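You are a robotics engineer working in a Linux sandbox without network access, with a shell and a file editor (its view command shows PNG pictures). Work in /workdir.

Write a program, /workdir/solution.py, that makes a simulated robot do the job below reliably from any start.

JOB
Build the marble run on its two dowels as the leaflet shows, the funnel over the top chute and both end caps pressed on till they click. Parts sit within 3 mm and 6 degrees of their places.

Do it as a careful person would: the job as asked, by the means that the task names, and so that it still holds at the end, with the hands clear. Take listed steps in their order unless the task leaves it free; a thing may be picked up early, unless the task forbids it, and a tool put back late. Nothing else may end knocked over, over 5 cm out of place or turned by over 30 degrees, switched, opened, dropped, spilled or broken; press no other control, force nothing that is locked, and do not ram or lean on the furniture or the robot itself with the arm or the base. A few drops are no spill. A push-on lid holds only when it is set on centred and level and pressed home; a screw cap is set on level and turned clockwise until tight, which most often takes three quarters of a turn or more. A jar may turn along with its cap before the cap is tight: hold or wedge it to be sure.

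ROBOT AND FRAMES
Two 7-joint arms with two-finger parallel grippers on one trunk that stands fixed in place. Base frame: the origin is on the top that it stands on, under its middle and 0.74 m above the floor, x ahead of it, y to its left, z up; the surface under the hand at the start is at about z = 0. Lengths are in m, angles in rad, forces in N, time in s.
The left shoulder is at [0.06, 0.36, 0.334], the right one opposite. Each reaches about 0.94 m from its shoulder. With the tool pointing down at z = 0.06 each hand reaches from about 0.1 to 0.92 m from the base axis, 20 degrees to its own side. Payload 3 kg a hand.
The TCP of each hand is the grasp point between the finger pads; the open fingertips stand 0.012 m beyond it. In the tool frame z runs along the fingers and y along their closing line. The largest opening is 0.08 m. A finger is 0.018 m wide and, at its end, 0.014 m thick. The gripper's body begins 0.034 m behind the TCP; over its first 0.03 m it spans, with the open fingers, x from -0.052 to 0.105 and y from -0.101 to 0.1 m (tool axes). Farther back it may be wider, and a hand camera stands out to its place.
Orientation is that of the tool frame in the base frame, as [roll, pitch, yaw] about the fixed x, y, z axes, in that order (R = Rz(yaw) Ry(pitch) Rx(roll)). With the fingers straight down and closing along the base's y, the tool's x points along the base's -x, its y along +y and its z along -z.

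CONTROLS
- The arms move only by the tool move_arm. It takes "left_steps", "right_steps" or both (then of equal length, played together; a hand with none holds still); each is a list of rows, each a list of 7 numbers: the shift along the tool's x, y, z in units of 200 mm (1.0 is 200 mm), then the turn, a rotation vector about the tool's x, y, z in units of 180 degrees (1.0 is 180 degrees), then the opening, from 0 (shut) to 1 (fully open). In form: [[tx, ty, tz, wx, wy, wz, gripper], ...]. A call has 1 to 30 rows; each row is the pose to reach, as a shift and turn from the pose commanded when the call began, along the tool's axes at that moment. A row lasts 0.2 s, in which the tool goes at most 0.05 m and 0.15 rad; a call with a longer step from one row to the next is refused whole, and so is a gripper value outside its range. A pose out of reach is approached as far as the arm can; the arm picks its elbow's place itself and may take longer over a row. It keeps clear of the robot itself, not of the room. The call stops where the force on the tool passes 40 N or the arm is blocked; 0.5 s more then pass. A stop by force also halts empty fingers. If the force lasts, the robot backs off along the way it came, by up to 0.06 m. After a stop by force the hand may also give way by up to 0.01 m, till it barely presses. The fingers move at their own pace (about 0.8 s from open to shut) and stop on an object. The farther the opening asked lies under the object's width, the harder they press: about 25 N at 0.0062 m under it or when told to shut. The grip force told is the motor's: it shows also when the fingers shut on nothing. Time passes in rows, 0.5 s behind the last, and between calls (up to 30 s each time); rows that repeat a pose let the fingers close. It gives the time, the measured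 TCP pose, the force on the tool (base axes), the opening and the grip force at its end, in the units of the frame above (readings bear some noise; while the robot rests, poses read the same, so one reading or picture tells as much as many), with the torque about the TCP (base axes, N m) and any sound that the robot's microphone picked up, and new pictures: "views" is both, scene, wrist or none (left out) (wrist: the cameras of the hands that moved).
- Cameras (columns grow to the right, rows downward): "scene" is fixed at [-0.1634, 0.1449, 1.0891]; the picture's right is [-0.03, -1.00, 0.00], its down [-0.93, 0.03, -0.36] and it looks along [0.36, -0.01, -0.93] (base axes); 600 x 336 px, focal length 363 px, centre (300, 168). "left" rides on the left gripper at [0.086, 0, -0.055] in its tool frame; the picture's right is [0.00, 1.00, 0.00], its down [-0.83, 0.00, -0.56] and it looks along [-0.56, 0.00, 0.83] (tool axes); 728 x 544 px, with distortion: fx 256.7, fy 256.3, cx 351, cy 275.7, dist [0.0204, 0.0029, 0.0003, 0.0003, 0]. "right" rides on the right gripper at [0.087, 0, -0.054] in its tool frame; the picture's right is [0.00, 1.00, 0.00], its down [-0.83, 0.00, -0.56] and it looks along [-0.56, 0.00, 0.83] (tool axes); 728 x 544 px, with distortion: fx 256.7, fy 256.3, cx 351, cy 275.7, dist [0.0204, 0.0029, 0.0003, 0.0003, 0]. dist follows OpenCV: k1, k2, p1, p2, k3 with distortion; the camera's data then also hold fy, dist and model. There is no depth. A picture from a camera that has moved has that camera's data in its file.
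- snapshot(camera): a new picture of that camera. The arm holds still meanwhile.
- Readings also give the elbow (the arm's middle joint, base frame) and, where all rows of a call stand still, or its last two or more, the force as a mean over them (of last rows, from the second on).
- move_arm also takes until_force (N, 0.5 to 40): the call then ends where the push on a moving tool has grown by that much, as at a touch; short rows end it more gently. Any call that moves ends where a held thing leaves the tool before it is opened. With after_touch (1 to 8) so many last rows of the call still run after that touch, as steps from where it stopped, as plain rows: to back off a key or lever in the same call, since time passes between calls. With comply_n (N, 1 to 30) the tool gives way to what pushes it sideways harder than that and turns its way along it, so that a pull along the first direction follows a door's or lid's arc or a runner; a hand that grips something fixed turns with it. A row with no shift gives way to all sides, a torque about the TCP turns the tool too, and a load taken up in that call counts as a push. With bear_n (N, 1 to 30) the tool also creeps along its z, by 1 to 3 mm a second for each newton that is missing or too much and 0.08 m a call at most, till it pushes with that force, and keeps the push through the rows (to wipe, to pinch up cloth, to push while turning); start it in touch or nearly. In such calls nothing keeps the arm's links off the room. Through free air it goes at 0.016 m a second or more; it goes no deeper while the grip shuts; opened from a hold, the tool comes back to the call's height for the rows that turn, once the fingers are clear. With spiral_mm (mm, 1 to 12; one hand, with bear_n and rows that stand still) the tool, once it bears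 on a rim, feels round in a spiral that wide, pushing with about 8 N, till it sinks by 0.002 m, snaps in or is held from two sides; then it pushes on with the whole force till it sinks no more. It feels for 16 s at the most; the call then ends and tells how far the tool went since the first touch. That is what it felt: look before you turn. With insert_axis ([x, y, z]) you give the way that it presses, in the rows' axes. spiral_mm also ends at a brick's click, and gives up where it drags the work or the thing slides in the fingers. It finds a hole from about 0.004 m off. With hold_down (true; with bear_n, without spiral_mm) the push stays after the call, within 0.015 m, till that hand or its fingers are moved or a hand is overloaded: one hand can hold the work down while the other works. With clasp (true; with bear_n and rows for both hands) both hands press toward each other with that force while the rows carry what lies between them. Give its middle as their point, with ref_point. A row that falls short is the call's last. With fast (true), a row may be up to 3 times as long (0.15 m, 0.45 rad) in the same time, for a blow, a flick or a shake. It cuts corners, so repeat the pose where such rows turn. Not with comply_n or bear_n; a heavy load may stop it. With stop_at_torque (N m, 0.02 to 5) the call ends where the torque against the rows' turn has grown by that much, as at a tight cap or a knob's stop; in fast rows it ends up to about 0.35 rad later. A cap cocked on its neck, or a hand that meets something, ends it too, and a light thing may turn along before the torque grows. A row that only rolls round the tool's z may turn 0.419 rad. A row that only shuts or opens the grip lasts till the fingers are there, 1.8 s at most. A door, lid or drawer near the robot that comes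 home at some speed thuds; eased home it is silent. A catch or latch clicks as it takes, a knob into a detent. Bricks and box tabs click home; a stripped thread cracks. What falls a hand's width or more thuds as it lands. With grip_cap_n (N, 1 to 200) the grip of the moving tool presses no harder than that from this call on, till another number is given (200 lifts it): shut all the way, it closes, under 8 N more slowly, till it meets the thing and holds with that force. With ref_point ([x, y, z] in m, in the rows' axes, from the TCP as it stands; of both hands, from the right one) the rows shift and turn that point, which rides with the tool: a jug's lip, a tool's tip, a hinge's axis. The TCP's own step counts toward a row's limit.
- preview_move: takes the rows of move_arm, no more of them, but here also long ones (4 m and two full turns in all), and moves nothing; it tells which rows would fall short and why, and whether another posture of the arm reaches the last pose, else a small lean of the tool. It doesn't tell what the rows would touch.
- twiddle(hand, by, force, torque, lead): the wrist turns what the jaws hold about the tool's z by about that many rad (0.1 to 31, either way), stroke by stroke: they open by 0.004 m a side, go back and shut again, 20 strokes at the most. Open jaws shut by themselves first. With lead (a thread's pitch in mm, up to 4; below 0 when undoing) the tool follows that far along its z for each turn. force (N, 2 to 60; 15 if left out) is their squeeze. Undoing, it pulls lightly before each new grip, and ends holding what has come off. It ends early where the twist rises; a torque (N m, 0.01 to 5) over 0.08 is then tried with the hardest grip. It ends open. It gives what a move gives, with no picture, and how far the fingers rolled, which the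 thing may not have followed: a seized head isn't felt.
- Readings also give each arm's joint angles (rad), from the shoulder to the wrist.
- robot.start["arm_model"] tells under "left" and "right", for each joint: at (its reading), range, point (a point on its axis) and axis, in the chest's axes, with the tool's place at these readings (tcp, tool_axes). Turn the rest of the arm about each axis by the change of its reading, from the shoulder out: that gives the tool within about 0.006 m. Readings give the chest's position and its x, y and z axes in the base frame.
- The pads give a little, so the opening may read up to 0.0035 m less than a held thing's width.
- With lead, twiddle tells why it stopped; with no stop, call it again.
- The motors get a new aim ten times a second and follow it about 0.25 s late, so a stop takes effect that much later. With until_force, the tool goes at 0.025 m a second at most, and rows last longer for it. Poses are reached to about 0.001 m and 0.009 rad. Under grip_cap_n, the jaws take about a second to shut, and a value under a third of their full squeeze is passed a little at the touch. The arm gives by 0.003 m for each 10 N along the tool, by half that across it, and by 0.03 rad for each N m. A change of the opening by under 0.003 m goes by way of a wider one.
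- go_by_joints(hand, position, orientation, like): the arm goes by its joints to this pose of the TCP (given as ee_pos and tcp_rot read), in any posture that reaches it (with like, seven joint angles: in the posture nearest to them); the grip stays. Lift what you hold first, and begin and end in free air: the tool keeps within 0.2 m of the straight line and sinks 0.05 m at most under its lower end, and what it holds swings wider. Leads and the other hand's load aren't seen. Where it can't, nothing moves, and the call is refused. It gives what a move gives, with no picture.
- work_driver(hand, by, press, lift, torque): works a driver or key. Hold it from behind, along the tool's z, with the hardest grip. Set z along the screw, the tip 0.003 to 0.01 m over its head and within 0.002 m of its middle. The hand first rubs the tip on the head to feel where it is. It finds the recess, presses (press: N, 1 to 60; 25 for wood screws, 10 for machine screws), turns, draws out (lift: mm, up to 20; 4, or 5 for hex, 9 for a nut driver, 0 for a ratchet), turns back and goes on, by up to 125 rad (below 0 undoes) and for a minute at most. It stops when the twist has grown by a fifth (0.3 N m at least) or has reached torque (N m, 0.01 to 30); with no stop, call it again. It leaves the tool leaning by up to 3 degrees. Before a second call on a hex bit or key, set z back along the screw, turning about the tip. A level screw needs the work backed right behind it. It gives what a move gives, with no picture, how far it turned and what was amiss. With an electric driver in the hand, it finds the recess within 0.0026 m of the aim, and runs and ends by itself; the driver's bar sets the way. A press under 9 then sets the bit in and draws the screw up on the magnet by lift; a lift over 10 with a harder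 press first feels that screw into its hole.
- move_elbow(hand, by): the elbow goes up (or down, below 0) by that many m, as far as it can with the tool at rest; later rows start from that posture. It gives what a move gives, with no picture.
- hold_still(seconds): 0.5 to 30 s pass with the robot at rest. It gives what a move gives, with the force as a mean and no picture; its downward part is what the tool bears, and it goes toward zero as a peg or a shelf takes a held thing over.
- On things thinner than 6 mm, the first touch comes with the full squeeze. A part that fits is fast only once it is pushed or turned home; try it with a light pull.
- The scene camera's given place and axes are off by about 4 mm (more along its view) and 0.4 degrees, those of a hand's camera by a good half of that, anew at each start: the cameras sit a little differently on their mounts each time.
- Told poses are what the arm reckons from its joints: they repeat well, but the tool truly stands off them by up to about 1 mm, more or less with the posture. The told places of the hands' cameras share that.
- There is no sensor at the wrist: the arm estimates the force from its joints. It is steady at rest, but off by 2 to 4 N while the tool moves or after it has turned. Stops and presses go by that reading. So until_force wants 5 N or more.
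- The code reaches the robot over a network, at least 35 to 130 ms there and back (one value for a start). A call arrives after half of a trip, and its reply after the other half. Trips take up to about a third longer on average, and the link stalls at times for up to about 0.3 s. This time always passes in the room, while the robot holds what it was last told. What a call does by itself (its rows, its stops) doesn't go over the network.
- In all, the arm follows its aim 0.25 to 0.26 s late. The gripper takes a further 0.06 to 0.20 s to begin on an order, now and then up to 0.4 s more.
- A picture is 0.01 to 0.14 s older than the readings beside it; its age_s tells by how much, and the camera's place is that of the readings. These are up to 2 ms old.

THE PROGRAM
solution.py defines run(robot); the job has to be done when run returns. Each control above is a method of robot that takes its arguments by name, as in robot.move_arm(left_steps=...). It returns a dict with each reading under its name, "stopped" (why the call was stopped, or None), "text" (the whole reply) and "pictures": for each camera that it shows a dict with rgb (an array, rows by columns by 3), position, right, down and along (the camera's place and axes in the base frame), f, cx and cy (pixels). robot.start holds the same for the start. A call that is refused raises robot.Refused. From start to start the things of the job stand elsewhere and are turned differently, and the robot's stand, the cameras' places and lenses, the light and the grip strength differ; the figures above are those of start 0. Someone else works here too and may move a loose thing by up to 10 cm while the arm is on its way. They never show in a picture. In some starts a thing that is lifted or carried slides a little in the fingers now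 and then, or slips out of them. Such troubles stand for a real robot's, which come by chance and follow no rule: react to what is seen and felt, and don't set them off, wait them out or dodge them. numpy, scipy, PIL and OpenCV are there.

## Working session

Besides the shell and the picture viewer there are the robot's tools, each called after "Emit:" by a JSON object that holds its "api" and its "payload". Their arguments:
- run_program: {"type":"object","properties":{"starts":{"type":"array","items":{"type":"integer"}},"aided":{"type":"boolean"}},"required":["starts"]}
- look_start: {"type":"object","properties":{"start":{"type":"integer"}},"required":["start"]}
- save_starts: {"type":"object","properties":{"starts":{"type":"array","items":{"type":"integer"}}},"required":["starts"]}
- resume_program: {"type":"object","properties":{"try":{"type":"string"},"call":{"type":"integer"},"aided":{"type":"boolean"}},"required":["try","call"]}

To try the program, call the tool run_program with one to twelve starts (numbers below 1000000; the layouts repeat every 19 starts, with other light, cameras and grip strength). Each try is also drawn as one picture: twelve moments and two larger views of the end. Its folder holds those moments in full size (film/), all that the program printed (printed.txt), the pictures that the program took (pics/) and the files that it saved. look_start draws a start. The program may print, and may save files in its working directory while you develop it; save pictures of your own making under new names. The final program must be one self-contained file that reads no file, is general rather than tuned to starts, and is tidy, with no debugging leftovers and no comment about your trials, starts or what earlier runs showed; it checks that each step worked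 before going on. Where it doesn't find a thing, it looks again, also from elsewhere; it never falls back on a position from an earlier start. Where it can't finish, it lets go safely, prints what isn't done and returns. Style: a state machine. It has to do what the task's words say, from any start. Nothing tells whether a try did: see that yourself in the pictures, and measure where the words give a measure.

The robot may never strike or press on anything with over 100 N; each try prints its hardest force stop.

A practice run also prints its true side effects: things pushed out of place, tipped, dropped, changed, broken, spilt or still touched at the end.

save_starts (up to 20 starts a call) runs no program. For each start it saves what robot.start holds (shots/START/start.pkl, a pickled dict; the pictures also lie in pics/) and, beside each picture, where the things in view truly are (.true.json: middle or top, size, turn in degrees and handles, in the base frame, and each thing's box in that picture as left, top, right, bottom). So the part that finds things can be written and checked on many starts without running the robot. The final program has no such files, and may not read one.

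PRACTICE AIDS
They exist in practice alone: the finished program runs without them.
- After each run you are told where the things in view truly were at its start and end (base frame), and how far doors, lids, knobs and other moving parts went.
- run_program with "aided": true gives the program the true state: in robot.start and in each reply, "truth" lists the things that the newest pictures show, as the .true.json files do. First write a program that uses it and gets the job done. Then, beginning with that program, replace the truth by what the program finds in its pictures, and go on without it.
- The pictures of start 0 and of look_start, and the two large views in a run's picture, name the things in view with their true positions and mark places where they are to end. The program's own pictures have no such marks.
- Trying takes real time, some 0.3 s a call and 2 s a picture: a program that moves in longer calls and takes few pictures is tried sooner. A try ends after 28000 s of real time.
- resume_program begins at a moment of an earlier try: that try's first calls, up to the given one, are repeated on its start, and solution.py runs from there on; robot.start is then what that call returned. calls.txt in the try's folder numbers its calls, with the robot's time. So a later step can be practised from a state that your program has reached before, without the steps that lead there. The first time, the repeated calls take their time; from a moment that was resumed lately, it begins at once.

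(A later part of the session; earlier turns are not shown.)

```bash
cd /workdir/dev && cat src/40_views.py src/50_calibrate.py
```

```text
# ------------------------------------------------------------------ pictures

# Hue (degrees) and saturation ranges once the picture is balanced on the table's grey.
COLOURS = {"red": (-15, 11, 0.3, 1), "wood": (16, 46, 0.19, 0.56), "yellow": (37, 56, 0.52, 1),
           "green": (108, 149, 0.24, 1), "teal": (153, 188, 0.26, 1), "blue": (205, 234, 0.25, 1),
           "white": (10, 90, 0.03, 0.22), "orange": (15, 37, 0.56, 1)}
FAR_OUT = 3000      # pixel position of what lies beside or behind the camera


def sample(image, pixels):
    """Image values at a 2-D array of pixel positions; 0 outside the image."""
    return cv2.remap(image, pixels.astype(np.float32), None, cv2.INTER_LINEAR).astype(np.float32)


class View:
    """One picture of a hand camera, with the place it was taken from."""
    FINGER = np.array([(x * w, y, z) for x in (-1, 1) for w, y, z in
                       ((10, 1.5, 13), (10, 16, 13), (12, 1.5, -40), (12, 30, -40))]) * MM

    def __init__(self, picture, arm):
        self.arm, self.tool, self.width = arm, arm.pose, arm.width
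        axes = np.transpose([picture["right"], picture["down"], picture["along"]])
        self.told = pose(picture["position"], turn(rotvec(axes)))
        self.focal = np.array([picture["f"], picture.get("fy", picture["f"])])
        self.centre = np.array([picture["cx"], picture["cy"]])
        self.lens = np.array(picture.get("dist", np.zeros(5)))
        self.rgb = np.ascontiguousarray(picture["rgb"], np.uint8)
        self.clear = self.outside(apply(self.tool, (self.FINGER + self.width / 2 * Y) * [1, side, 1]) for side in (1, -1))
        palm = int(self.project(apply(self.tool, np.array([13, 0, -33]) * MM))[1])
        self.clear[:4] = self.clear[palm:] = self.clear[:, :4] = self.clear[:, -4:] = 0

    def outside(self, hulls):
        """A mask of the pixels that lie outside some convex bodies."""
        mask = np.ones(self.rgb.shape[:2], np.uint8)
        for pixels in map(self.project, hulls):
            pixels = pixels[np.abs(pixels).max(1) < FAR_OUT]
            if len(pixels):
                cv2.fillConvexPoly(mask, cv2.convexHull(np.int32(pixels + 0.5)), 0)
        return mask

    def without(self, parts):
        """The view with some parts masked."""
        view = copy.copy(self)
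        view.colours, view.grain = self.colours, self.grain
        view.clear = self.clear * cv2.erode(self.outside(hull for part in parts for hull in part.hulls), None, iterations=3)
        return view

    @property
    def camera(self):
        return self.told @ self.arm.mount

    @cached_property
    def colours(self):
        """For each pixel, one bit for each of the kit's colours."""
        balanced = cv2.GaussianBlur(self.rgb / self.arm.grey, None, 0.7)
        hue, saturation, value = cv2.split(cv2.cvtColor(balanced, cv2.COLOR_RGB2HSV))
        hue[hue > 300] -= 360
        return sum(((hue > h0) & (hue < h1) & (saturation > s0) & (saturation <= s1) & (value > 0.15))
                   .astype(np.uint8) << bit for bit, (h0, h1, s0, s1) in enumerate(COLOURS.values()))

    def coloured(self, *names):
        return np.float32(self.colours & sum(1 << list(COLOURS).index(name) for name in names) > 0)

    @cached_property
    def grain(self):
        """The doubled direction of edges as vectors, finely and coarsely blurred."""
        root = cv2.GaussianBlur(np.sqrt(self.rgb + np.float32(4)), None, 0.7)
        dx, dy = cv2.Scharr(root, -1, 1, 0) / 32, cv2.Scharr(root, -1, 0, 1) / 32
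        xx, xy, yy = (np.einsum("ijk,ijk->ij", a, b) for a, b in ((dx, dx), (dx, dy), (dy, dy)))
        vectors = cv2.merge([xx - yy, 2 * xy]) / (xx + yy + 0.5 ** 2)[..., None]
        return (128 + 127 * np.dstack([cv2.GaussianBlur(vectors, None, s) for s in (1, 3)])).astype(np.uint8)

    def bend(self, x, y):
        k1, k2, p1, p2, k3 = self.lens.tolist()
        r2 = np.minimum(x * x + y * y, 9)
        gain = 1 + r2 * (k1 + r2 * (k2 + r2 * k3)) + 2 * (p1 * y + p2 * x)
        return np.stack([x * gain + p2 * r2, y * gain + p1 * r2], -1)

    def project(self, points):
        x, y, z = np.moveaxis(apply(inverse(self.camera).astype(points.dtype), points), -1, 0)
        z = np.maximum(z, 1e-3)
        pixels = self.bend(x / z, y / z) * self.focal.astype(points.dtype) + self.centre.astype(points.dtype)
        return np.clip(pixels, -FAR_OUT, FAR_OUT)

    def pixels_of(self, points):
        """The nearest rows and columns within the picture."""
        return tuple(np.clip(self.project(points)[:, ::-1] + 0.5, 0, np.array(self.clear.shape) - 1).astype(int).T)

    def rays(self, pixels):
        """Directions in the camera's frame."""
        flat = bent = (pixels - self.centre) / self.focal
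        for _ in range(8):
            flat = flat + bent - self.bend(*flat.T)
        return unit(np.c_[flat, np.ones(len(flat))])

    def sees(self, points, others=()):
        """Which points are in the picture and hidden neither by the hand nor by some parts."""
        seen = sample(self.clear, self.project(points)[None])[0] > 0 if len(points) else np.zeros(0, bool)
        for other in others:
            back = inverse(other.pose)
            seen[seen] = ~other.shape.hides(apply(back, points[seen]), apply(back, self.camera[:3, 3]))
        return seen

    def edges(self, part, others, frame):
        """The edges of a part that should show in this picture, in some frame."""
        edges, T = part.shape.edges(apply(inverse(part.pose), self.camera[:3, 3])), inverse(frame) @ part.pose
        edges = edges[self.sees(apply(part.pose, edges[:, :3]), [other for other in others if other is not part])]
        return np.hstack([apply(T, edges[:, :3]), edges[:, 3:] @ T[:3, :3].T])

    def trace(self, T, edges):
        """Pixels of edges at a pose, and the directions across them."""
        pixels = self.project(apply(T, edges[:, :3]))
        along = unit(self.project(apply(T, edges[:, :3] + 1e-4 * edges[:, 3:])) - pixels)
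        return pixels, along[:, ::-1] * [1, -1]

    def find_edges(self, pixels, across, reach):
        """How far off the nearest clear edge lies from each pixel, and how clear it is (0 to 1)."""
        offsets = np.arange(-2 * reach - 2, 2 * reach + 2.1, 0.5)
        lines = pixels[:, None] + offsets[:, None] * across[:, None]
        along = across[:, None, ::-1] * [1, -1]
        strips = np.sqrt([sample(self.rgb, lines + s * along) + 4 for s in (-1, 0, 1)])
        slope = norm(ndimage.gaussian_filter1d(2 * strips.mean(0), 1.2, axis=1, order=1))
        askew = norm(ndimage.gaussian_filter1d((strips[2] - strips[0]) / 2, 1.2, axis=1))
        rise = norm(ndimage.gaussian_filter1d(strips.mean(0) ** 4.4, 1.2, axis=1, order=1))     # in units of light
        before, at, after = rise[:, :-2], rise[:, 1:-1], rise[:, 2:]
        clarity = (slope ** 2 / (slope ** 2 + 9 * askew ** 2 + 0.3 ** 2))[:, 1:-1] * (at > before) * (at >= after)
        fine = np.clip(0.25 * (after - before) / np.maximum(2 * at - before - after, 1e-6), -0.25, 0.25)
        merit = clarity * slope[:, 1:-1] ** 0.3 * np.exp(-0.5 * (offsets[1:-1] / reach) ** 2)
        best = np.arange(len(pixels)), merit.argmax(1)
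        return (offsets[1:-1] + fine)[best], clarity[best]


def leeway(shift, swing):
    """How far a pose may be off along (mm) and about (degrees) its own axes."""
    return np.r_[np.broadcast_to(shift, 3) * MM, np.broadcast_to(swing, 3) * DEG] + 1e-6


def edge_equations(view, T, edges, reach):
    """For each edge: its motion in the picture per twist of the part, its offset and its clarity."""
    pixels, across = view.trace(T, edges)
    points = edges[:, :3]
    rate = np.transpose([np.sum((view.project(apply(T, points + 1e-4 * axis)) - pixels) * across, 1) / 1e-4
                         for axis in (X, Y, Z)])
    return np.c_[rate, np.cross(points, rate), np.transpose(view.find_edges(pixels, across, reach))]


def robust_step(rates, offsets, clarity, reach, spread, gone):
    """The step that best meets edge equations, given the prior spread and the way gone so far."""
    step = np.zeros(len(spread))
    for scale in np.geomspace(reach, max(0.3 * reach, 0.6), 5):
        weighted = rates.T * clarity / (1 + ((offsets - rates @ step) / scale) ** 2) ** 2
        step = np.linalg.solve(weighted @ rates + np.diag(spread ** -2), weighted @ offsets - gone / spread ** 2)
    return step


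def fit(part, views, spread, others=(), riders=(), reaches=(4, 2.5, 1.5, 1.5)):
    """The part, moved so that its edges, and those of the parts that ride on it, lie on edges in the pictures."""
    gone, score = np.zeros(6), 0.0
    riding = [(view, view.edges(rider, [part, *riders, *others], part.pose @ part.hinge))
              for view in views for rider in riders]
    for count, reach in enumerate(reaches):
        T = nudged(part.pose @ part.hinge, gone)
        if count % 2 == 0:
            seen = [(view, view.edges(part.nudged(gone), [*riders, *others], T)) for view in views]
        rows = [edge_equations(view, T, edges, reach) for view, edges in seen + riding if len(edges) > 8]
        if not rows:
            return Part(part.shape, part.pose)
        rows = np.vstack(rows)
        rates, offsets, clarity = rows[:, :6], rows[:, 6], rows[:, 7]
        step = robust_step(rates, offsets, clarity, reach, spread, gone)
        gone += step
        score = np.mean(clarity * np.exp(-0.5 * (offsets - rates @ step) ** 2))
    return part.nudged(gone, score)


def best_views(part, views, count=4):
    """The views that show most of a part, from nearest."""
    body = apply(part.pose, part.shape.body[:40])
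    merit = [view.sees(body).mean() ** 2 / norm(view.camera[:3, 3] - part.middle) for view in views]
    return [views[i] for i in np.argsort(merit)[::-1][:count] if merit[i] > 0]


def search(part, views, spread, others=(), tries=150):
    """The part, moved to where colours and edge directions suit it best, by ever finer random trials."""
    random, clues = np.random.default_rng(1), []
    frame, body = part.pose @ part.hinge, apply(inverse(part.hinge), part.shape.body[:50])
    for view in views:
        edges = random.permutation(view.edges(part, others, frame))[:160]
        if len(edges) > 8:
            angle = 2 * heading(view.trace(frame, edges)[1])
            clues.append((view, np.vstack([body, edges[:, :3]]).astype(np.float32),
                          np.tile(np.c_[np.cos(angle), np.sin(angle)], 2), view.coloured(part.shape.colour)))
    elite = np.zeros((1, 6))
    for scale in (1, 0.5, 0.25, 0.12, 0.06):
        twists = np.vstack([elite, random.choice(elite, tries) + random.normal(0, scale * spread, (tries, 6))])
        R, t = np.float32(frame[:3, :3] @ turn(twists[:, 3:])), np.float32(apply(frame, twists[:, :3]))
        merit = -0.002 * np.sum((twists / spread) ** 2, 1)
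        for view, points, directions, coloured in clues:
            pixels = view.project(points @ R.transpose(0, 2, 1) + t[:, None])
            clear = sample(view.clear, pixels)
            agreement = np.einsum("hnk,nk->hn", sample(view.grain, pixels[:, 50:]) / 128 - 1, directions)
            merit += np.mean(agreement * clear[:, 50:], 1) / len(clues)
            if part.shape.colour != "wood":
                merit += np.mean((sample(coloured, pixels[:, :50]) - 0.7) * clear[:, :50], 1) / len(clues)
        elite = twists[np.argsort(-merit)[:8]]
    return part.nudged(elite[0], merit.max())


# ------------------------------------------------------------------ camera mounts

# Edges of a fingertip in mm from its gripping face: the black pad's outline and the white rim's outer side.
FINGERTIP = [[(9, 1, 9.6), (9, 9.45, 9.6), (9, 9.45, -4.5)], [(7.5, 8.8, -5.35), (-9, 8.8, -5.35), (-9, 1, -5.35)],
             [(9, 14.33, -4.5), (9, 14.33, 8)]]


def table_grey(views):
    """The colour in which a camera shows the table, which is about as neutral as the hand."""
    table = np.mgrid[0.1:0.52:0.005, -0.3:0.7:0.005, :1].T[0]
    some = np.vstack([sample(view.rgb, pixels)[sample(view.clear, pixels) > 0] + 1
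                      for view in views for pixels in [view.project(table)]])
    grey = np.median([view.rgb[-30:, ::6] for view in views], (0, 1, 2)) + 1
    for tolerance in (0.2, 0.12, 0.08):
        alike = np.ptp(np.log(some / grey), axis=1) < tolerance
        grey = np.median(some[alike], 0) if alike.sum() > 100 else grey
    return np.float32(grey)


def match_features(views):
    """Rows of two view numbers and the two rays along which they see the same spot."""
    finder, matcher, found = cv2.SIFT_create(1500, contrastThreshold=0.015), cv2.BFMatcher(), []
    for view in views:
        spots, looks = finder.detectAndCompute(cv2.cvtColor(view.rgb, cv2.COLOR_RGB2GRAY),
                                               cv2.erode(view.clear, None, iterations=8))
        found.append((view.rays(cv2.KeyPoint_convert(spots) - 0.25), looks))
    return np.array([(i, j, *found[i][0][best.queryIdx], *found[j][0][best.trainIdx])
                     for i, j in itertools.combinations(range(len(views)), 2)
                     for best, second in matcher.knnMatch(found[i][1], found[j][1], k=2)
                     if best.distance < 0.75 * second.distance])


def ray_misses(views, matches):
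    """By how many pixels the matched rays miss each other."""
    first, second = np.array([view.camera for view in views])[matches[:, :2].astype(int).T]
    base_line = second[:, :3, 3] - first[:, :3, 3]
    a = np.einsum("nij,nj->ni", first[:, :3, :3], matches[:, 2:5])
    b = np.einsum("nij,nj->ni", second[:, :3, :3], matches[:, 5:8])
    across_a, across_b = np.cross(base_line, a), np.cross(base_line, b)
    return views[0].focal[0] * np.sum(across_a * b, 1) / np.hypot(norm(across_a), norm(across_b))


def calibrate(arm, views):
    """Set the camera's mount so that rays to one spot meet and the fingertips show where they are."""
    arm.grey = table_grey(views)
    matches = match_features(views)
    matches = matches[np.abs(ray_misses(views, matches)) < 12]
    still = copy.copy(views[0])
    still.rgb = np.mean([view.rgb for view in views], 0).astype(np.uint8)
    lines = [((np.array(line) * MM + still.width / 2 * Y) * [1, side, 1])[::side] for side in (1, -1) for line in FINGERTIP]
    edges = np.vstack([segment(a, b, 0.6 * MM)[2:-2] for line in lines for a, b in zip(line, line[1:])])

    def contrast(twist):
        arm.mount = nudged(np.eye(4), twist)
        pixels, across = still.trace(still.tool, edges)
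        return np.diff(sample(still.rgb, np.array([pixels - 2 * across, pixels + 2 * across])), axis=0).sum()

    def misses(twist):
        arm.mount = nudged(np.eye(4), twist)
        moved = np.sum((still.project(apply(still.tool, edges[:, :3])) - pixels) * across, 1)
        return np.r_[0.5 * ray_misses(views, matches), clarity * (moved - offsets), twist / leeway((1.5, 1.5, 2.5), 0.15)]

    twist = max(np.random.default_rng(3).normal(0, leeway((2.5, 2.5, 3.5), 0), (2000, 6)), key=contrast)
    for reach in (2.5, 1.5, 1.5):
        arm.mount = nudged(np.eye(4), twist)
        pixels, across = still.trace(still.tool, edges)
        offsets, clarity = still.find_edges(pixels, across, reach)
        twist = least_squares(misses, twist, loss="cauchy", f_scale=reach / 3, x_scale=1e-3).x
    arm.mount = nudged(np.eye(4), twist)
```

```bash
cd /workdir/dev && cat src/60_find.py src/70_room.py
```

```text
# ------------------------------------------------------------------ finding the parts

class Sheet:
    """A grid on a stack of parallel planes, onto which pictures are laid."""
    CELL = 2 * MM

    def __init__(self, frame, size):
        self.frame, blocks = frame, (np.array(size) / self.CELL / 8).astype(int)
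        self.size = tuple(8 * blocks)
        self.knots = np.dstack(np.meshgrid(*[(8 * np.arange(n) + 3.5) * self.CELL for n in blocks], [0]))

    def lay(self, views, images, depth):
        """Each view's image on one plane, with weights that tell where it shows it well."""
        knots = apply(self.frame, self.knots + depth * Z).astype(np.float32)
        for view, image in zip(views, images):
            facing = unit(view.camera[:3, 3] - knots) @ self.frame[:3, 2]
            pixels = cv2.resize(view.project(knots), self.size)
            weight = cv2.resize(np.clip(4 * (facing - 0.45), 0, 1).astype(np.float32), self.size)
            yield sample(image, pixels), weight * cv2.remap(view.clear, pixels, None, cv2.INTER_NEAREST)

    def vote(self, layers):
        """The weighted mean of laid images, marked down where few views show the place."""
        total, count = 0, 0.3
        for image, weight in layers:
            total, count = total + image * weight, count + weight
        return total / np.maximum(count, 3)

    def points(self, rows, columns, depths):
        return apply(self.frame, np.c_[columns * self.CELL, rows * self.CELL, depths + 0 * rows])

    def peaks(self, score, depths, least, count, apart=11):
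        rows, columns = np.nonzero((score >= cv2.dilate(score, np.ones((apart, apart)))) & (score > least))
        best = np.argsort(-score[rows, columns])[:count]
        return self.points(rows, columns, np.broadcast_to(depths, score.shape)[rows, columns])[best]


TABLE = Sheet(pose([0, -0.5, 0]), (0.75, 1.35))
SEEN, FAIR, SOUND = 0.2, 0.3, 0.45      # scores of fitted parts


def ring_kernel(inner, outer):
    ticks = np.arange(-int(outer / Sheet.CELL), int(outer / Sheet.CELL) + 1) * Sheet.CELL
    radius = np.hypot(*np.meshgrid(ticks, ticks))
    return ((radius >= inner) & (radius <= outer)).astype(np.uint8)


def ring_mean(image, inner, outer):
    kernel = ring_kernel(inner, outer)
    return cv2.filter2D(image, -1, kernel / kernel.sum())


def best_depths(depths, rate):
    """For each cell of a sheet, the best rating over its planes and the depth that has it."""
    best = where = np.float32(-1)
    for depth in depths:
        rating = rate(depth)
        best, where = np.maximum(best, rating), np.where(rating > best, np.float32(depth), where)
    return best, where


def pairs_apart(points, distance):
    return [(a, b) for a, b in itertools.permutations(points, 2) if abs(norm(b - a) - distance) < 6 * MM]


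def guess_base(views):
    """Dowels are upright lines that have the colours of wood or of the parts on them from all sides."""
    wood = [view.coloured("wood", "yellow", "green", "orange") for view in views]
    score = np.mean([TABLE.vote(TABLE.lay(views, wood, z * MM)) for z in range(50, 190, 22)], 0)
    feet = TABLE.peaks(ring_mean(score, 0, 3 * MM) - 0.7 * ring_mean(score, 10 * MM, 20 * MM), 0.0, 0.15, 22)
    return [Part(BASE, pose(a, turn(heading(b - a) * Z))) for a, b in pairs_apart(feet, SPAN)]


def find_holes(views, heights, count, colour=None):
    """Dark holes with a light rim, of one colour or of any."""
    images = [cv2.merge([grey, grey * cv2.dilate(view.coloured(colour), None) if colour else grey])
              for view in views for grey in [view.rgb.mean(2, dtype=np.float32)]]

    def holes(image):
        rim = cv2.erode(image[..., 1], ring_kernel(7 * MM, 9 * MM))
        return np.clip(1 - (image[..., 0] + 1) / (rim + 1), 0, 0.5)

    def votes(z):
        return cv2.blur(TABLE.vote((holes(image), weight) for image, weight in TABLE.lay(views, images, z)), (3, 3))

    return TABLE.peaks(*best_depths(np.array(heights) * MM, votes), 0.06, count)


def patches(colour, view):
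    """Where a view shows a colour. A red rim counts as filled, and white has to stand out."""
    mask, grey = view.coloured(colour), view.rgb.mean(2, dtype=np.float32)
    if colour == "white":
        return mask * (grey > 1.2 * cv2.morphologyEx(grey, cv2.MORPH_OPEN, None, iterations=14))
    return cv2.morphologyEx(mask, cv2.MORPH_CLOSE, None, iterations=8) if colour == "red" else mask


def spots_of_colour(colour, views, heights, count, radius=9):
    """Places where all views show a colour, and less of it round about."""
    images = [patches(colour, view) for view in views]

    def contrast(z):
        votes = TABLE.vote(TABLE.lay(views, images, z))
        return ring_mean(votes, 0, radius * MM) - ring_mean(votes, (radius + 12) * MM, (radius + 24) * MM)

    return TABLE.peaks(*best_depths(np.array(heights) * MM, contrast), 0.2, count, 15)


def aligned(shape, own, found, rolls):
    """Parts with two of their own points (mm) laid along two points found, rolled by some angles about that line."""
    def frame(a, b):
        return pose((a + b) / 2, turn(heading(b - a) * Z) @ turn(-np.arcsin(unit(b - a)[2]) * Y))

    return [Part(shape, frame(*found) @ pose(rotation=turn(roll * DEG * X)) @ inverse(frame(*np.array(own) * MM)))
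            for roll in rolls]


def chutes_by_holes(views, heights, rolls):
    """A chute shows as two holes a known distance apart; in bright light their wood may have no colour."""
    holes = list(find_holes(views, heights, 12, "wood"))
    holes += [hole for hole in find_holes(views, heights, 30) if all(norm(hole - other) > 8 * MM for other in holes)]
    return [part for pair in pairs_apart(holes, np.hypot(SPAN, 24 * MM))
            for part in aligned(CHUTE, [(0, 0, 7), (220, 0, -17)], np.array(pair) - 7 * MM * Z, rolls)]


def chutes_by_walls(views):
    """One on its side shows an orange wall."""
    spots = spots_of_colour("orange", views, range(26, 100, 6), 20, 7)
    pairs = [(a, b) for a, b in itertools.permutations(spots, 2) if 0.1 < norm(b - a) < 0.2]
    pairs.sort(key=lambda pair: -np.sum(cdist(spots, np.linspace(*pair)).min(1) < 8 * MM) - norm(pair[1] - pair[0]))
    return [part for pair in pairs[:6]
            for part in aligned(CHUTE, [(13, 0, 10), (207, 0, -16)], np.array(pair) - 14 * MM * Z, (90, -90))]


def resting(shape, spot, rotation):
    """A part with its middle over a spot and its lowest point on the table."""
    T = pose(spot - rotation @ shape.middle, rotation)
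    return Part(shape, shifted(T, -lowest(T, shape.creases[:, :3]) * Z))


def settled(part):
    """A part, tipped into the nearest of its rests on the table."""
    R = part.pose[:3, :3]
    spin = turn(heading(R[2]) * Z * part.shape.round)
    up = max((R @ spin @ unit(up) for up, _ in part.shape.rests), key=lambda up: up[2])
    return resting(part.shape, part.middle, raising(up) @ R)


def loose_leeway(part, height=2):
    """How far a part that rests on something may be off the pose known for it."""
    upness = np.abs(part.pose[2, :3])
    shift = 3 + (height - 3) * upness ** 2
    if not part.shape.round:
        return leeway(shift, (0, 0, 1) if part.shape is BASE else (2, 1.5, 2) if part.shape is CHUTE else 5)
    return leeway(shift, (0.5, 0.5, 0) if upness[2] > 0.99 else (3 + 3 * upness) * [1, 1, 0])


def searched(part, views, spread):
    return search(part, best_views(part, views), spread)


def foremost(parts, count):
    return sorted(parts, key=lambda part: -part.score)[:count]


def guess_upright(shape, views):
    """Where a part may stand as it is laid out."""
    if shape is CHUTE:
        return chutes_by_holes(views, range(10, 80, 4), (0, 180))
    if shape is FUNNEL:
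        return [searched(resting(shape, spot - 15 * MM * R[:, 0], R), views, leeway(5, (5, 7, 18)))
                for spot in spots_of_colour(shape.colour, views, [24], 2, 20)
                for R in turn(np.arange(8)[:, None] * 45 * DEG * Z) @ turn(10 * DEG * Y)]
    spots = find_holes(views, (48, 52), 12) if shape is MEDIUM else spots_of_colour(shape.colour, views, [12], 12)
    return [resting(shape, spot, np.eye(3)) for spot in spots]


def guess_fallen(shape, views):
    """Where a part may lie, any way up and on top of anything."""
    heights, guesses = range(8, 240 if shape in (CAP, FUNNEL) else 160, 7), []
    if shape is CHUTE:
        parts = chutes_by_holes(views, range(6, 150, 4), (0, 35, -35, 180, 145, -145))
        return foremost((searched(part, views, leeway(2, (15, 1, 1))) for part in parts), 30) \
            + [searched(part, views, leeway((15, 4, 3), (10, 2, 3))) for part in chutes_by_walls(views)]
    if shape is FUNNEL:
        for spot in spots_of_colour(shape.colour, views, heights, 2, 20):
            hinge = pose(np.array([38, 0, 25]) * MM)
            parts = [Part(shape, pose(spot, R) @ inverse(hinge), hinge=hinge) for R in Rotation.create_group("I").as_matrix()]
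            for count, swing in ((25, 24), (8, 18), (3, 9)):
                parts = foremost((searched(part, views, leeway(swing / 3, swing)) for part in parts), count)
            guesses += parts
        return guesses
    attitudes = [(turn(yaw * DEG * Z) @ turn(tilt * DEG * Y), (18 * np.sin(tilt * DEG), 12 * (tilt % 90 > 0), 0))
                 for tilt in (0, 30, 62, 90) + (118, 150, 180) * (shape not in SPACERS)
                 for yaw in range(0, 360, 45 if 45 < tilt < 135 else 90 if tilt % 180 else 360)]
    for spot in spots_of_colour(shape.colour, views, heights, 8):
        shift = (4, 4, max(4, 0.25 * shape.high[2] / MM))
        guesses += foremost((searched(Part(shape, pose(spot - R @ shape.middle, R)), views, leeway(shift, swing))
                             for R, swing in attitudes), 10)
    return guesses


def colour_match(part, views, others):
    """How well a part shows its colour in a typical view. The underside of a cap must not: it is cork."""
    body, shares, wrong = part.shape.body[:80], [], [np.zeros(5)]
    points = apply(part.pose, body)
    for view in views:
        eye = apply(inverse(part.pose), view.camera[:3, 3])
        cork = norm(body + (eye - body) * body[:, 2:] / (body[:, 2:] - eye[2])) < 12 * MM * (part.shape is CAP and eye[2] < 0)
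        seen, coloured = view.sees(points, others), sample(view.coloured(part.shape.colour), view.project(points)[None])[0]
        shares += [np.average(np.abs(coloured - cork), weights=seen * (1 - 0.85 * cork))] if seen.sum() > 10 else []
        wrong.append(coloured[seen & cork])
    return min(1, np.median(shares or [0]) / (0.4 if part.shape is MEDIUM else 0.75)) \
        * min(1, 1.7 * (1 - np.concatenate(wrong).mean()))


def colour_spill(part, view):
    """How much of a band round a part has its colour too."""
    outside = cv2.erode(view.outside(part.hulls), None, iterations=2)
    return cv2.mean(view.coloured(part.shape.colour), outside - cv2.erode(outside, None, iterations=5))[0]


def rated(part, views, spread, others=()):
    """The fitted part, with a score that counts its colour too. A cup's plain bottom is easier to match than its inside."""
    part = fit(part, views, spread, others)
    if part.shape.colour != "wood":
        part.score *= colour_match(part, views, others) * (0.88 + 0.12 * part.pose[2, 2] if part.shape is CUP else 1)
    return part


def refound(part, views, spread, others):
    """The part as it shows near the pose known for it."""
    return best_of(rated(guess, views, spread, others) for guess in (part, search(part, views, spread, others)))


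def pinched(shape, tool, view):
    """A held part as a picture shows it, where the tool's pose on it is known quite well."""
    part = Part(shape, view.tool @ inverse(tool), hinge=pose(tool[:3, 3], turn((heading(tool[:3, 1]) - 90 * DEG) * Z)))
    spread = leeway(0.3, (0.2, 0.1, 0) if shape.round else (0.3, 0.7, 0.7 if shape is CHUTE else 5))
    return best_of(fit(start, [view], spread) for start in (part, search(part, [view], spread)))


def followed(before, old_view, view):
    """A part that was seen in the fingers, as a later picture shows it: it has slid if it doesn't look the same."""
    shape, firm = before.shape, pinched(before.shape, inverse(before.pose) @ old_view.tool, view)
    skin = shape.skin[old_view.sees(before.skin, [before]) & view.sees(firm.skin)]

    def pattern(part, view):
        return unit(sample(view.grain, view.project(apply(part.pose, skin))[None])[0, :, :2].ravel() - 128)

    def merit(part, old=pattern(before, old_view)):
        return part.score + pattern(part, view) @ old

    note("   slid?", before.score, firm.score, merit(firm) - firm.score)  # dev
    if merit(firm) > before.score + 0.68:
        return firm
    slide = leeway((4, 0.5, 4), (0.7, 6, 0 if shape.round else 0.7 if shape is CHUTE else 5))
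    spread = slide * [1, 1, 1, 1, 0.5, 1]
    starts = [search(firm, [view], slide * [scale, 1, scale, 1, scale, 1], tries=300) for scale in (0.7, 1.5, 3)]
    best = max([firm] + [fit(start, [view], spread) for start in [firm, *starts]], key=merit)
    for twist in np.random.default_rng(2).normal(0, 0.6 * slide * [1, 0, 1, 0, 1, shape is FUNNEL], (20, 6)):
        best = max(best, fit(best.nudged(twist), [view], spread, reaches=(7, 4, 2.5, 1.5)), key=merit)
    return best if merit(best) > merit(firm) + 0.1 else firm


def best_of(parts):
    return max(parts, key=lambda part: part.score)


def overlap(a, b):
    gaps = cKDTree(apply(a.pose, a.shape.body)).query(apply(b.pose, b.shape.body))[0]
    return np.mean(gaps < 5 * MM) > 0.15


def alike(a, b):
    return a.shape is b.shape and norm(a.middle - b.middle) < 8 * MM and a.pose[:3, 2] @ b.pose[:3, 2] > 0.8


def find(shape, count, views, known, trust):
    """Up to `count` parts of one shape that aren't among those known, with scores weighted by `trust`."""
    views, candidates = [view.without([part for part in known if part.shape is shape]) for view in views], []
    for propose in (guess_upright, guess_fallen):
        for guess in propose(shape, views):
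            some = best_views(guess, views, 6)
            part = rated(guess, some, loose_leeway(guess))
            if part.score > SEEN:
                spill = np.median([colour_spill(part, view) for view in some]) * (shape not in (CHUTE, MEDIUM))
                candidates.append(replace(part, score=part.score * trust(part) * min(1, len(some) / 3) * (1 - spill ** 1.5)))
        found = []
        for part in foremost(candidates, None):
            if part.score > SEEN and not any(overlap(part, other) for other in [*known, *found]):
                found.append(part)
        if len(found) >= count and found[count - 1].score > SOUND:
            break
        candidates = [replace(part, score=part.score * (1.1 if part.score > SOUND else 1)) for part in found]
    return found[:count]


# ------------------------------------------------------------------ what is in the way

SLOPE = Sheet(pose([0.4, -0.5, 0], turn(-60 * DEG * Y)), (0.31, 1.35))      # leaflets lean like this
LEAFLET_HEIGHT = 0.267
MAST_PLATE = Part(Shape("mast plate", None, [Solid(rectangle(-90, 73, 88, 108), (-26, 26))]), np.eye(4))


def agreement(sheet, views, greys, depth):
    """How well the pictures' patterns match on one plane: near 1 where a surface lies in it."""
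    total = squares = count = 0
    for image, weight in sheet.lay(views, greys, depth):
        image -= cv2.blur(image, (5, 5))
        image *= weight / np.sqrt(cv2.blur(image * image, (7, 7)) + 0.15 ** 2)
        total, squares, count = total + image, squares + image * image, count + weight
    return cv2.blur((total * total - squares) / np.maximum(count * (count - 1), 9), (5, 5))


def matching_depths(sheet, views, depths):
    greys = [cv2.GaussianBlur(np.sqrt(view.rgb.mean(2, dtype=np.float32)), None, 0.7) for view in views]
    return best_depths(depths, lambda depth: agreement(sheet, views, greys, depth))


def map_clutter(views):
    """Points on the low things on the table."""
    score, heights = matching_depths(TABLE, views, np.arange(0, 90, 3) * MM)
    rows, columns = np.nonzero(score > 0.35)
    points, outdone = TABLE.points(rows, columns, heights[rows, columns]), 0
    for view in views:      # a match is a ghost if its pixels match better elsewhere
        pixels, best = view.pixels_of(points), np.zeros(view.clear.shape, np.float32)
        np.maximum.at(best, pixels, score[rows, columns])
        outdone += view.clear[pixels] * ((0.8 * cv2.dilate(best, None)[pixels] > score[rows, columns]) - 0.5)
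    points = points[(outdone < 0) & (points[:, 2] > 7 * MM)]
    return points[cKDTree(points).query_ball_point(points, 7 * MM, return_length=True) > 6]


def map_boards(views):
    """Points on plain wood, which has too little pattern to match."""
    wood = TABLE.vote(TABLE.lay(views, [view.coloured("wood") for view in views], 6 * MM)) > 0.75
    return TABLE.points(*np.nonzero(ndimage.binary_opening(wood, iterations=3)), 4.5 * MM)


def map_leaflets(views):
    """Points on each leaflet: a large patch of pattern on a leaning plane."""
    score, depths = matching_depths(SLOPE, views, np.arange(0, -170, -3) * MM)
    matched, leaflets = score > 0.35, []
    matched[:, :8] = False
    while matched.sum() > 800:
        values, counts = np.unique(depths[matched], return_counts=True)
        flush = matched & (np.abs(depths - values[counts.argmax()]) < 13 * MM)
        patches, count = ndimage.label(ndimage.binary_dilation(flush, iterations=3))
        for rows, columns in (np.nonzero(flush & (patches == patch + 1)) for patch in range(count)):
            if len(rows) > 500 and columns.std() > 12:
                plane = np.polyfit(rows, depths[rows, columns], 1)
                rows, columns = np.mgrid[rows.min() + 3:rows.max() - 2, :200].reshape(2, -1)
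                points = SLOPE.points(rows, columns, np.polyval(plane, rows))
                leaflets.append(points[points[:, 2] < LEAFLET_HEIGHT])
        matched &= ~flush
    return leaflets


def apart_from(points, parts):
    """The points that belong to none of some parts."""
    return points[cKDTree(np.vstack([part.skin for part in parts])).query(points)[0] > 9 * MM]


def ball(radius, count=500):
    """Points spread evenly over a sphere."""
    z, angle = np.linspace(-1, 1, count), 2.4 * np.arange(count)
    return radius * np.c_[np.sqrt(1 - z * z) * np.cos(angle), np.sqrt(1 - z * z) * np.sin(angle), z]


LINK_SKIN = ball(LINK_RADIUS - 4 * MM, 260)[:150]       # the lower half


@cache
def robot_points(arms, parked):
    """Points on what a hand must keep clear of: the mast, both arms' feet and the parked arm, if any."""
    points = [MAST_PLATE.skin, box_skin((-250, -20, 900), (15, 20, 900), 2), circle(0, 0.06, 0.052, MM)[:, :3]]
    points += [arm.chain.shoulder * [1, 1, 0] + circle(0, z, radius, MM)[:, :3]
               for arm in arms for z, radius in ((0.15, 0.082), (0.4, 0.065))]
    if parked:
        links = parked.chain.links(parked.chain.solve(parked.way_to_park()[-1][None])[0])[0]
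        points += [middle + ball(LINK_RADIUS) for middle in links]
    return np.vstack(points)


class Relief:
    """Everything in the way as a height map, so that a pose that is clear can be reached from above."""
    CELL, CORNER, SHAPE = 2 * MM, np.array([-0.1, -0.6]), (450, 800)
    MARGINS = np.array([0, 2, 4, 6, 10, 14, 20, 28]) * MM

    def __init__(self, points, base):
        self.middle = base.middle
        heights = np.zeros(self.SHAPE, np.float32)
        np.maximum.at(heights, self.cells(points), points[:, 2])
        back, left = self.cells(base.middle + [0.315, 0.8, 0])      # the window sill and the side wall
        heights[back:] = heights[:, left:] = 2
        self.grown = np.dstack([cv2.dilate(heights, ring_kernel(0, m + MM)) for m in self.MARGINS])

    def open_spots(self, footprint, count=3):
        """Places between the robot and the base that leave most room round a footprint."""
        spots = self.middle * [1, 1, 0] + np.mgrid[-0.24:-0.115:0.01, -0.25:0.25:0.01, :1].reshape(3, -1).T
        low, high = (cv2.distanceTransform(np.uint8(self.grown[..., 0] < z), cv2.DIST_L2, 5)
                     [self.cells(spots[:, None] + footprint)].min(1) * self.CELL for z in (3 * MM, 35 * MM))
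        merit, best = np.minimum(low, 0.04) + 0.2 * np.minimum(high, 0.13) - 0.02 * norm(spots - self.middle), []
        merit[(low < 8 * MM) | (spots[:, 0] < 0.12)] = -np.inf
        while len(best) < count and merit.max() > -np.inf:
            best.append(spots[merit.argmax()])
            merit[norm(spots - best[-1]) < 0.05] = -np.inf
        return best

    def cells(self, points):
        cells = np.clip(np.rint((points[..., :2] - self.CORNER) / self.CELL), 0, np.array(self.SHAPE) - 1)
        return tuple(np.moveaxis(cells.astype(int), -1, 0))

    def covers(self, part):
        """The share of a part that lies under something."""
        body = apply(part.pose, part.shape.body)
        return np.mean(self.grown[self.cells(body)][:, 0] > body[:, 2] + 14 * MM)

    def clearance(self, points, sideways=False):
        """The widest margin that points keep from everything, or only to their sides; below 0 if they touch."""
        clear = (points[:, 2:] > self.grown[self.cells(points)] + (-1.5 * MM if sideways else self.MARGINS)).all(0)
        return self.MARGINS[clear].max(initial=-2 * MM)
```

```bash
cd /workdir/dev && cat src/80_plan.py
```

```text
# ------------------------------------------------------------------ planning a step

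@dataclass
class Step:
    """One part of the leaflet and its place on the base, in mm from the foot of the tall dowel."""
    shape: Shape
    x: float
    seat: float             # the part's height when it is home
    entries: tuple          # its heights where a hole meets a dowel's tip, or it meets the recess
    yaw: float = 0

    def at(self, height):
        return pose(np.array([self.x, 0, height]) * MM, turn(self.yaw * DEG * Z))

    @property
    def tips(self):
        """Where the part first meets the base."""
        return np.array([(0, 0, 246), (220, 0, 192)] if self.shape is CHUTE else [(self.x, 0, self.entries[0])]) * MM

    @property
    def release(self):
        """The palm can't pass a dowel's tip, so a spacer slides the rest of the way."""
        return self.entries[0] - 22 if self.shape in SPACERS else self.seat


LEAFLET = [Step(CUP, 192, 14, (18,)),
           Step(MEDIUM, 0, 18, (246,)), Step(SHORT, 220, 18, (192,)), Step(CHUTE, 0, 66, (246, 216)),
           Step(SHORT, 0, 80, (246,)), Step(LONG, 220, 56, (192,)), Step(CHUTE, 220, 128, (270, 192), 180),
           Step(LONG, 0, 118, (246,)), Step(SHORT, 220, 142, (192,)), Step(CHUTE, 0, 190, (246, 216)),
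           Step(FUNNEL, 0, 204, (246,)),
           Step(CAP, 0, 236, (246,)), Step(CAP, 220, 182, (192,))]


def built(base, done):
    return [Part(step.shape, base.pose @ step.at(step.seat)) for step in LEAFLET[:done]]


@dataclass(eq=False)
class Grasp:
    """A way to hold a part."""
    shape: Shape
    pose: np.ndarray        # the tool's, in the part's frame
    width: float
    cost: float

    @property
    def opening(self):
        return self.width + (5.5 if self.shape is CHUTE else 8) * MM

    @cached_property
    def fits(self):
        """Whether the open hand keeps off the part, and the part hangs no lower than it may in travel."""
        gaps = self.shape.tree.query
        return apply(inverse(self.pose), self.shape.creases[:, :3])[:, 2].max() < 0.075 \
            and gaps(apply(self.pose, HAND), distance_upper_bound=6 * MM)[0].min() == np.inf \
            and gaps(apply(self.pose, fingers(self.opening)), distance_upper_bound=2.5 * MM)[0].min() == np.inf


@dataclass
class Plan:
    cost: float
    arm: Arm = None
    part: Part = None
    grasp: Grasp = None
    source: np.ndarray = None       # the part's pose, of those that look alike the one to grasp it by
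    pick: np.ndarray = None         # the tool's pose for taking it
    goal: np.ndarray = None         # the part's pose where it is let go
    goals: object = None            # what else would do

    def __bool__(self):
        return bool(self.cost < np.inf)


def spins(step):
    return np.array([pose(rotation=turn(angle * DEG * Z)) for angle in np.arange(0, 360, step)])


def chute_grasps():
    """Across both walls or by one; best with the camera raised over one end, so that it sees that hole."""
    for out in (45, 62, 80, 92, 103, 115, 130, 150, 175):
        for (x, yaw), pitch in itertools.product(((out, 180), (220 - out, 0)), (-45, -37, -30, -25, -20, -10, 0, 12, 20, 30)):
            z = 17 + abs(pitch) / 8 - 0.141 * x
            cost = abs(out - 105) / 25 + abs(pitch + 20) / 25 + 2 * (pitch < 10 and out > 92 - 0.6 * pitch)
            yield (x, 0, z), tool_down(yaw * DEG, pitch * DEG), 28, cost
            for y in (-12.2, 12.2):
                yield (x, y, z + 4), tool_down(yaw * DEG, pitch * DEG), 3.6, cost + 8
            for roll, width in ((90, 20), (180, 28), (270, 20)):        # for one that has fallen over
                R = turn(roll * DEG * unit(X - 0.141 * Z))
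                yield (x, 0, 12 - 0.141 * x) + (20 - width / 2) * R[:, 2], R @ tool_down(yaw * DEG, pitch * DEG), width, cost


def funnel_grasps():
    """By its tube; best with the bowl in front of the camera."""
    for z, yaw, pitch in itertools.product((21, 2), range(-180, 180, 15), (-35, -25, -10, *range(0, 320, 15))):
        tilt = abs(wrap((pitch + 10) * DEG))
        yield (0, 0, z), tool_down(yaw * DEG, pitch * DEG), 20, 1.4 * tilt + abs(yaw) / 90 + 3 * (z < 21)


def round_grasps(shape):
    """Near the upper end. The cup is held so that the fingers keep off the base and the dowel beside the recess."""
    for lean in (0, 7, 14, 21, 29, 37, 45, 52, 60, 75, 90) + (105, 120, 135, 150, 165) * (shape not in SPACERS):
        if shape is CUP:
            places = [(-2, 0, np.interp(lean, (0, 30, 60, 90, 135), (18, 20.5, 20, 12, 1)))]
        elif shape is CAP:
            places = [(0, 0, np.interp(lean, (60, 90, 135), (13, 10, 0)))]
        else:
            places = [(0, 0, 15), (0, 0, 22)] if shape is SHORT else [(0, 0, shape.high[2] / MM - 14)]
        for (rank, place), pitch in itertools.product(enumerate(places), {lean, -lean}):
            cost = 2 * rank + lean / (60 if shape is CUP else 30)
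            yield place, tool_down(0, pitch * DEG), round(2 * shape.high[0] / MM), cost


@cache
def grasps(shape):
    """The ways to hold a part, in groups of one width."""
    groups = {}
    for place, rotation, width, cost in (chute_grasps() if shape is CHUTE else
                                         funnel_grasps() if shape is FUNNEL else round_grasps(shape)):
        groups.setdefault(width, []).append(Grasp(shape, pose(np.array(place) * MM, rotation), width * MM, cost))
    return list(groups.values())


def squeeze_cost(clearance, least):
    return np.inf if clearance < least - 1e-6 else 8 * np.exp((least - clearance) / (4 * MM))


def pose_costs(arm, poses, opening, relief, finger_margin):
    """What speaks against going down to each of some tool poses: tight places and awkward postures."""
    costs, tips, chain, q = np.zeros(len(poses)), fingers(opening), arm.chain, None
    for i, T in enumerate(poses):
        costs[i] = 0.5 * squeeze_cost(relief.clearance(apply(T, tips), sideways=True), finger_margin)
        if costs[i] < np.inf:
            costs[i] += squeeze_cost(relief.clearance(apply(T, HAND)), 2 * MM)
    for T in arm.refused:
        costs[(norm((poses - T)[:, :2, 3]) < 15 * MM) & (np.abs(poses - T).max((1, 2)) < 0.45)] += 25
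    left = np.flatnonzero(costs < np.inf)
    for share in (1, 0.6, 0.3, 0):
        if not len(left):
            break
        tools = np.array([shifted(T, share * max(TRAVEL_Z - T[2, 3], 0) * Z) for T in poses[left]])
        q, reached = chain.solve(tools, q)
        room, swivel = np.minimum(q - chain.low, chain.high - q), np.abs(q[:, 2])
        reached &= (room[:, 6] > 0.08) | (swivel < 0.6)     # a wrist at its stop throws the elbow about
        costs[left] += np.where(reached, 1.5 * np.exp(-room.min(1) / 0.1) + swivel + 0.05 * q[:, 4] ** 2
                                + 0.5 * np.maximum(1.2 - q[:, 3], 0), np.inf)
        left, q = left[reached], q[reached]
        for i, T, links in zip(left, tools[reached], chain.links(q) if len(q) else ()):
            from_itself = min(cdist(links[-6:], links[:8]).min() - 0.05, cdist(apply(T, HAND[::30]), links[:8]).min())
            costs[i] += 8 * np.exp((0.09 - from_itself) / 0.012)
            if share in (0, 1):
                costs[i] += squeeze_cost(relief.clearance((links[-8:, None] + LINK_SKIN).reshape(-1, 3)), 6 * MM)
    return np.where(costs < 60, costs, np.inf)


def goals_on_base(base, step):
    """For a grasp: the poses in which a step's part may be let go on the base, their costs, and the fingers' margin."""
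    ends = base.pose @ step.at(step.release) @ spins(7.5 if step.shape is CUP else 15 if step.shape.round else 360)
    return lambda grasp: (ends[(ends @ grasp.pose)[:, 2, 2] < 0.05 - 0.5 * (not step.shape.round)], 0,
                          2 * MM * (step.shape is CUP))


def goals_on_table(shape, relief, prospect):
    """The same for setting a part down in the open, where `prospect` tells the cost of going on from there."""
    places = []
    for spot in relief.open_spots((shape.body[:60] - shape.middle) @ turn(90 * DEG * Z)):
        for up, basin in shape.rests:
            for yaw in range(90, 450, 180 if shape is CHUTE else 360 if shape.round and up[2] else 90):
                part = resting(shape, spot, turn(yaw * DEG * Z) @ raising(up))
                cost = prospect(part) if basin else np.inf
                places += [(part.pose @ spin, basin * DEG * share, cost) for share in (0, 0.5, 1)
                           for spin in spins(20 if shape.round else 360) if cost < np.inf]
    if not places:
        return lambda grasp: (np.zeros((0, 4, 4)), 0, 0)
    rests, tilts, costs = map(np.array, zip(*places))

    def goals(grasp):       # the hand leans less than it should and lets the part tip into its rest
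        ends, swing = rests.copy(), unit(np.cross((rests @ grasp.pose)[:, :3, 2], -Z))
        ends[:, :3, :3] = turn(tilts[:, None] * swing) @ rests[:, :3, :3]
        ends[:, :3, 3] += (rests - ends)[:, :3, :3] @ shape.middle
        ends[:, 2, 3] -= lowest(ends, shape.creases[:, :3])
        drops = np.max([0 * tilts, 5 * MM - lowest(ends @ grasp.pose, HAND),
                        MM - lowest(ends @ grasp.pose, fingers(grasp.opening))], 0)
        ends[:, 2, 3] += drops
        fine = drops < (60 if shape is CHUTE else 15 if shape is FUNNEL else 5) * MM
        return ends[fine], (costs + 6 * tilts + 200 * drops)[fine], 0
    return goals


def rate_goals(arm, holds, relief, goals):
    """For each of some grasps of one width: the goals that suit it, their costs and the wrist's twist at them."""
    ends, costs, finger_margins = zip(*map(goals, holds))
    tools = np.concatenate([some @ grasp.pose for some, grasp in zip(ends, holds)])
    cuts = np.cumsum([len(some) for some in ends])
    extras = np.split(pose_costs(arm, tools, holds[0].opening, relief, finger_margins[0]), cuts)
    return list(zip(ends, map(np.add, costs, extras), np.split(arm.chain.twist(tools), cuts)))


def ways_to_take(part, group):
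    """Grasps from above, each raised as far as the fingertips need to stay off what the part rests on."""
    shape = part.shape
    floor = max(lowest(part.pose, shape.creases[:, :3]), 0) + 1.5 * MM
    looks_same = [part] + [part.flipped] * (shape in SPACERS)
    alike = np.array([same.pose @ spin for same in looks_same for spin in spins(10 if shape.round else 360)])
    for grasp in group:
        for source, T in zip(alike, alike @ grasp.pose):
            if T[2, 2] < -0.6 and abs(T[2, 1]) < 0.4:
                lift = max(floor - lowest(T, fingers(grasp.opening)), 0)
                if lift < 8 * MM and grasp.fits:
                    yield grasp, source, shifted(T, lift * Z), grasp.cost + 4 * abs(T[2, 1]) + 200 * lift


def best_plan(arm, part, relief, goals):
    """The cheapest way for one arm to bring a part to one of its goals; its cost is infinite if there is none."""
    best = Plan(np.inf, arm, part)
    for group in grasps(part.shape):
        options = list(ways_to_take(part, [grasp for grasp in group if grasp.cost < best.cost]))
        if not options:
            continue
        holds, sources, picks, costs = map(np.array, zip(*options))
        costs += pose_costs(arm, picks, group[0].opening, relief, 0) + 100 * relief.covers(part)
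        while costs.min() < best.cost:      # a few grasps at a time, the most promising first
            batch = list(dict.fromkeys(holds[np.argsort(costs)][:np.sum(costs < best.cost)]))[:3 if part.shape.round else 30]
            for grasp, (ends, end_costs, twists) in zip(batch, rate_goals(arm, batch, relief, goals)):
                own = np.flatnonzero(holds == grasp)
                totals = costs[own, None] + end_costs + 0.3 * np.abs(arm.chain.twist(picks[own])[:, None] - twists)
                if totals.min(initial=np.inf) < best.cost:
                    i, j = np.unravel_index(totals.argmin(), totals.shape)
                    best = Plan(totals[i, j], arm, part, grasp, sources[own[i]], picks[own[i]], ends[j], goals)
                costs[own] = np.inf
    return best


def cheapest(plans):
    return min(plans, key=lambda plan: plan.cost, default=Plan(np.inf))
```

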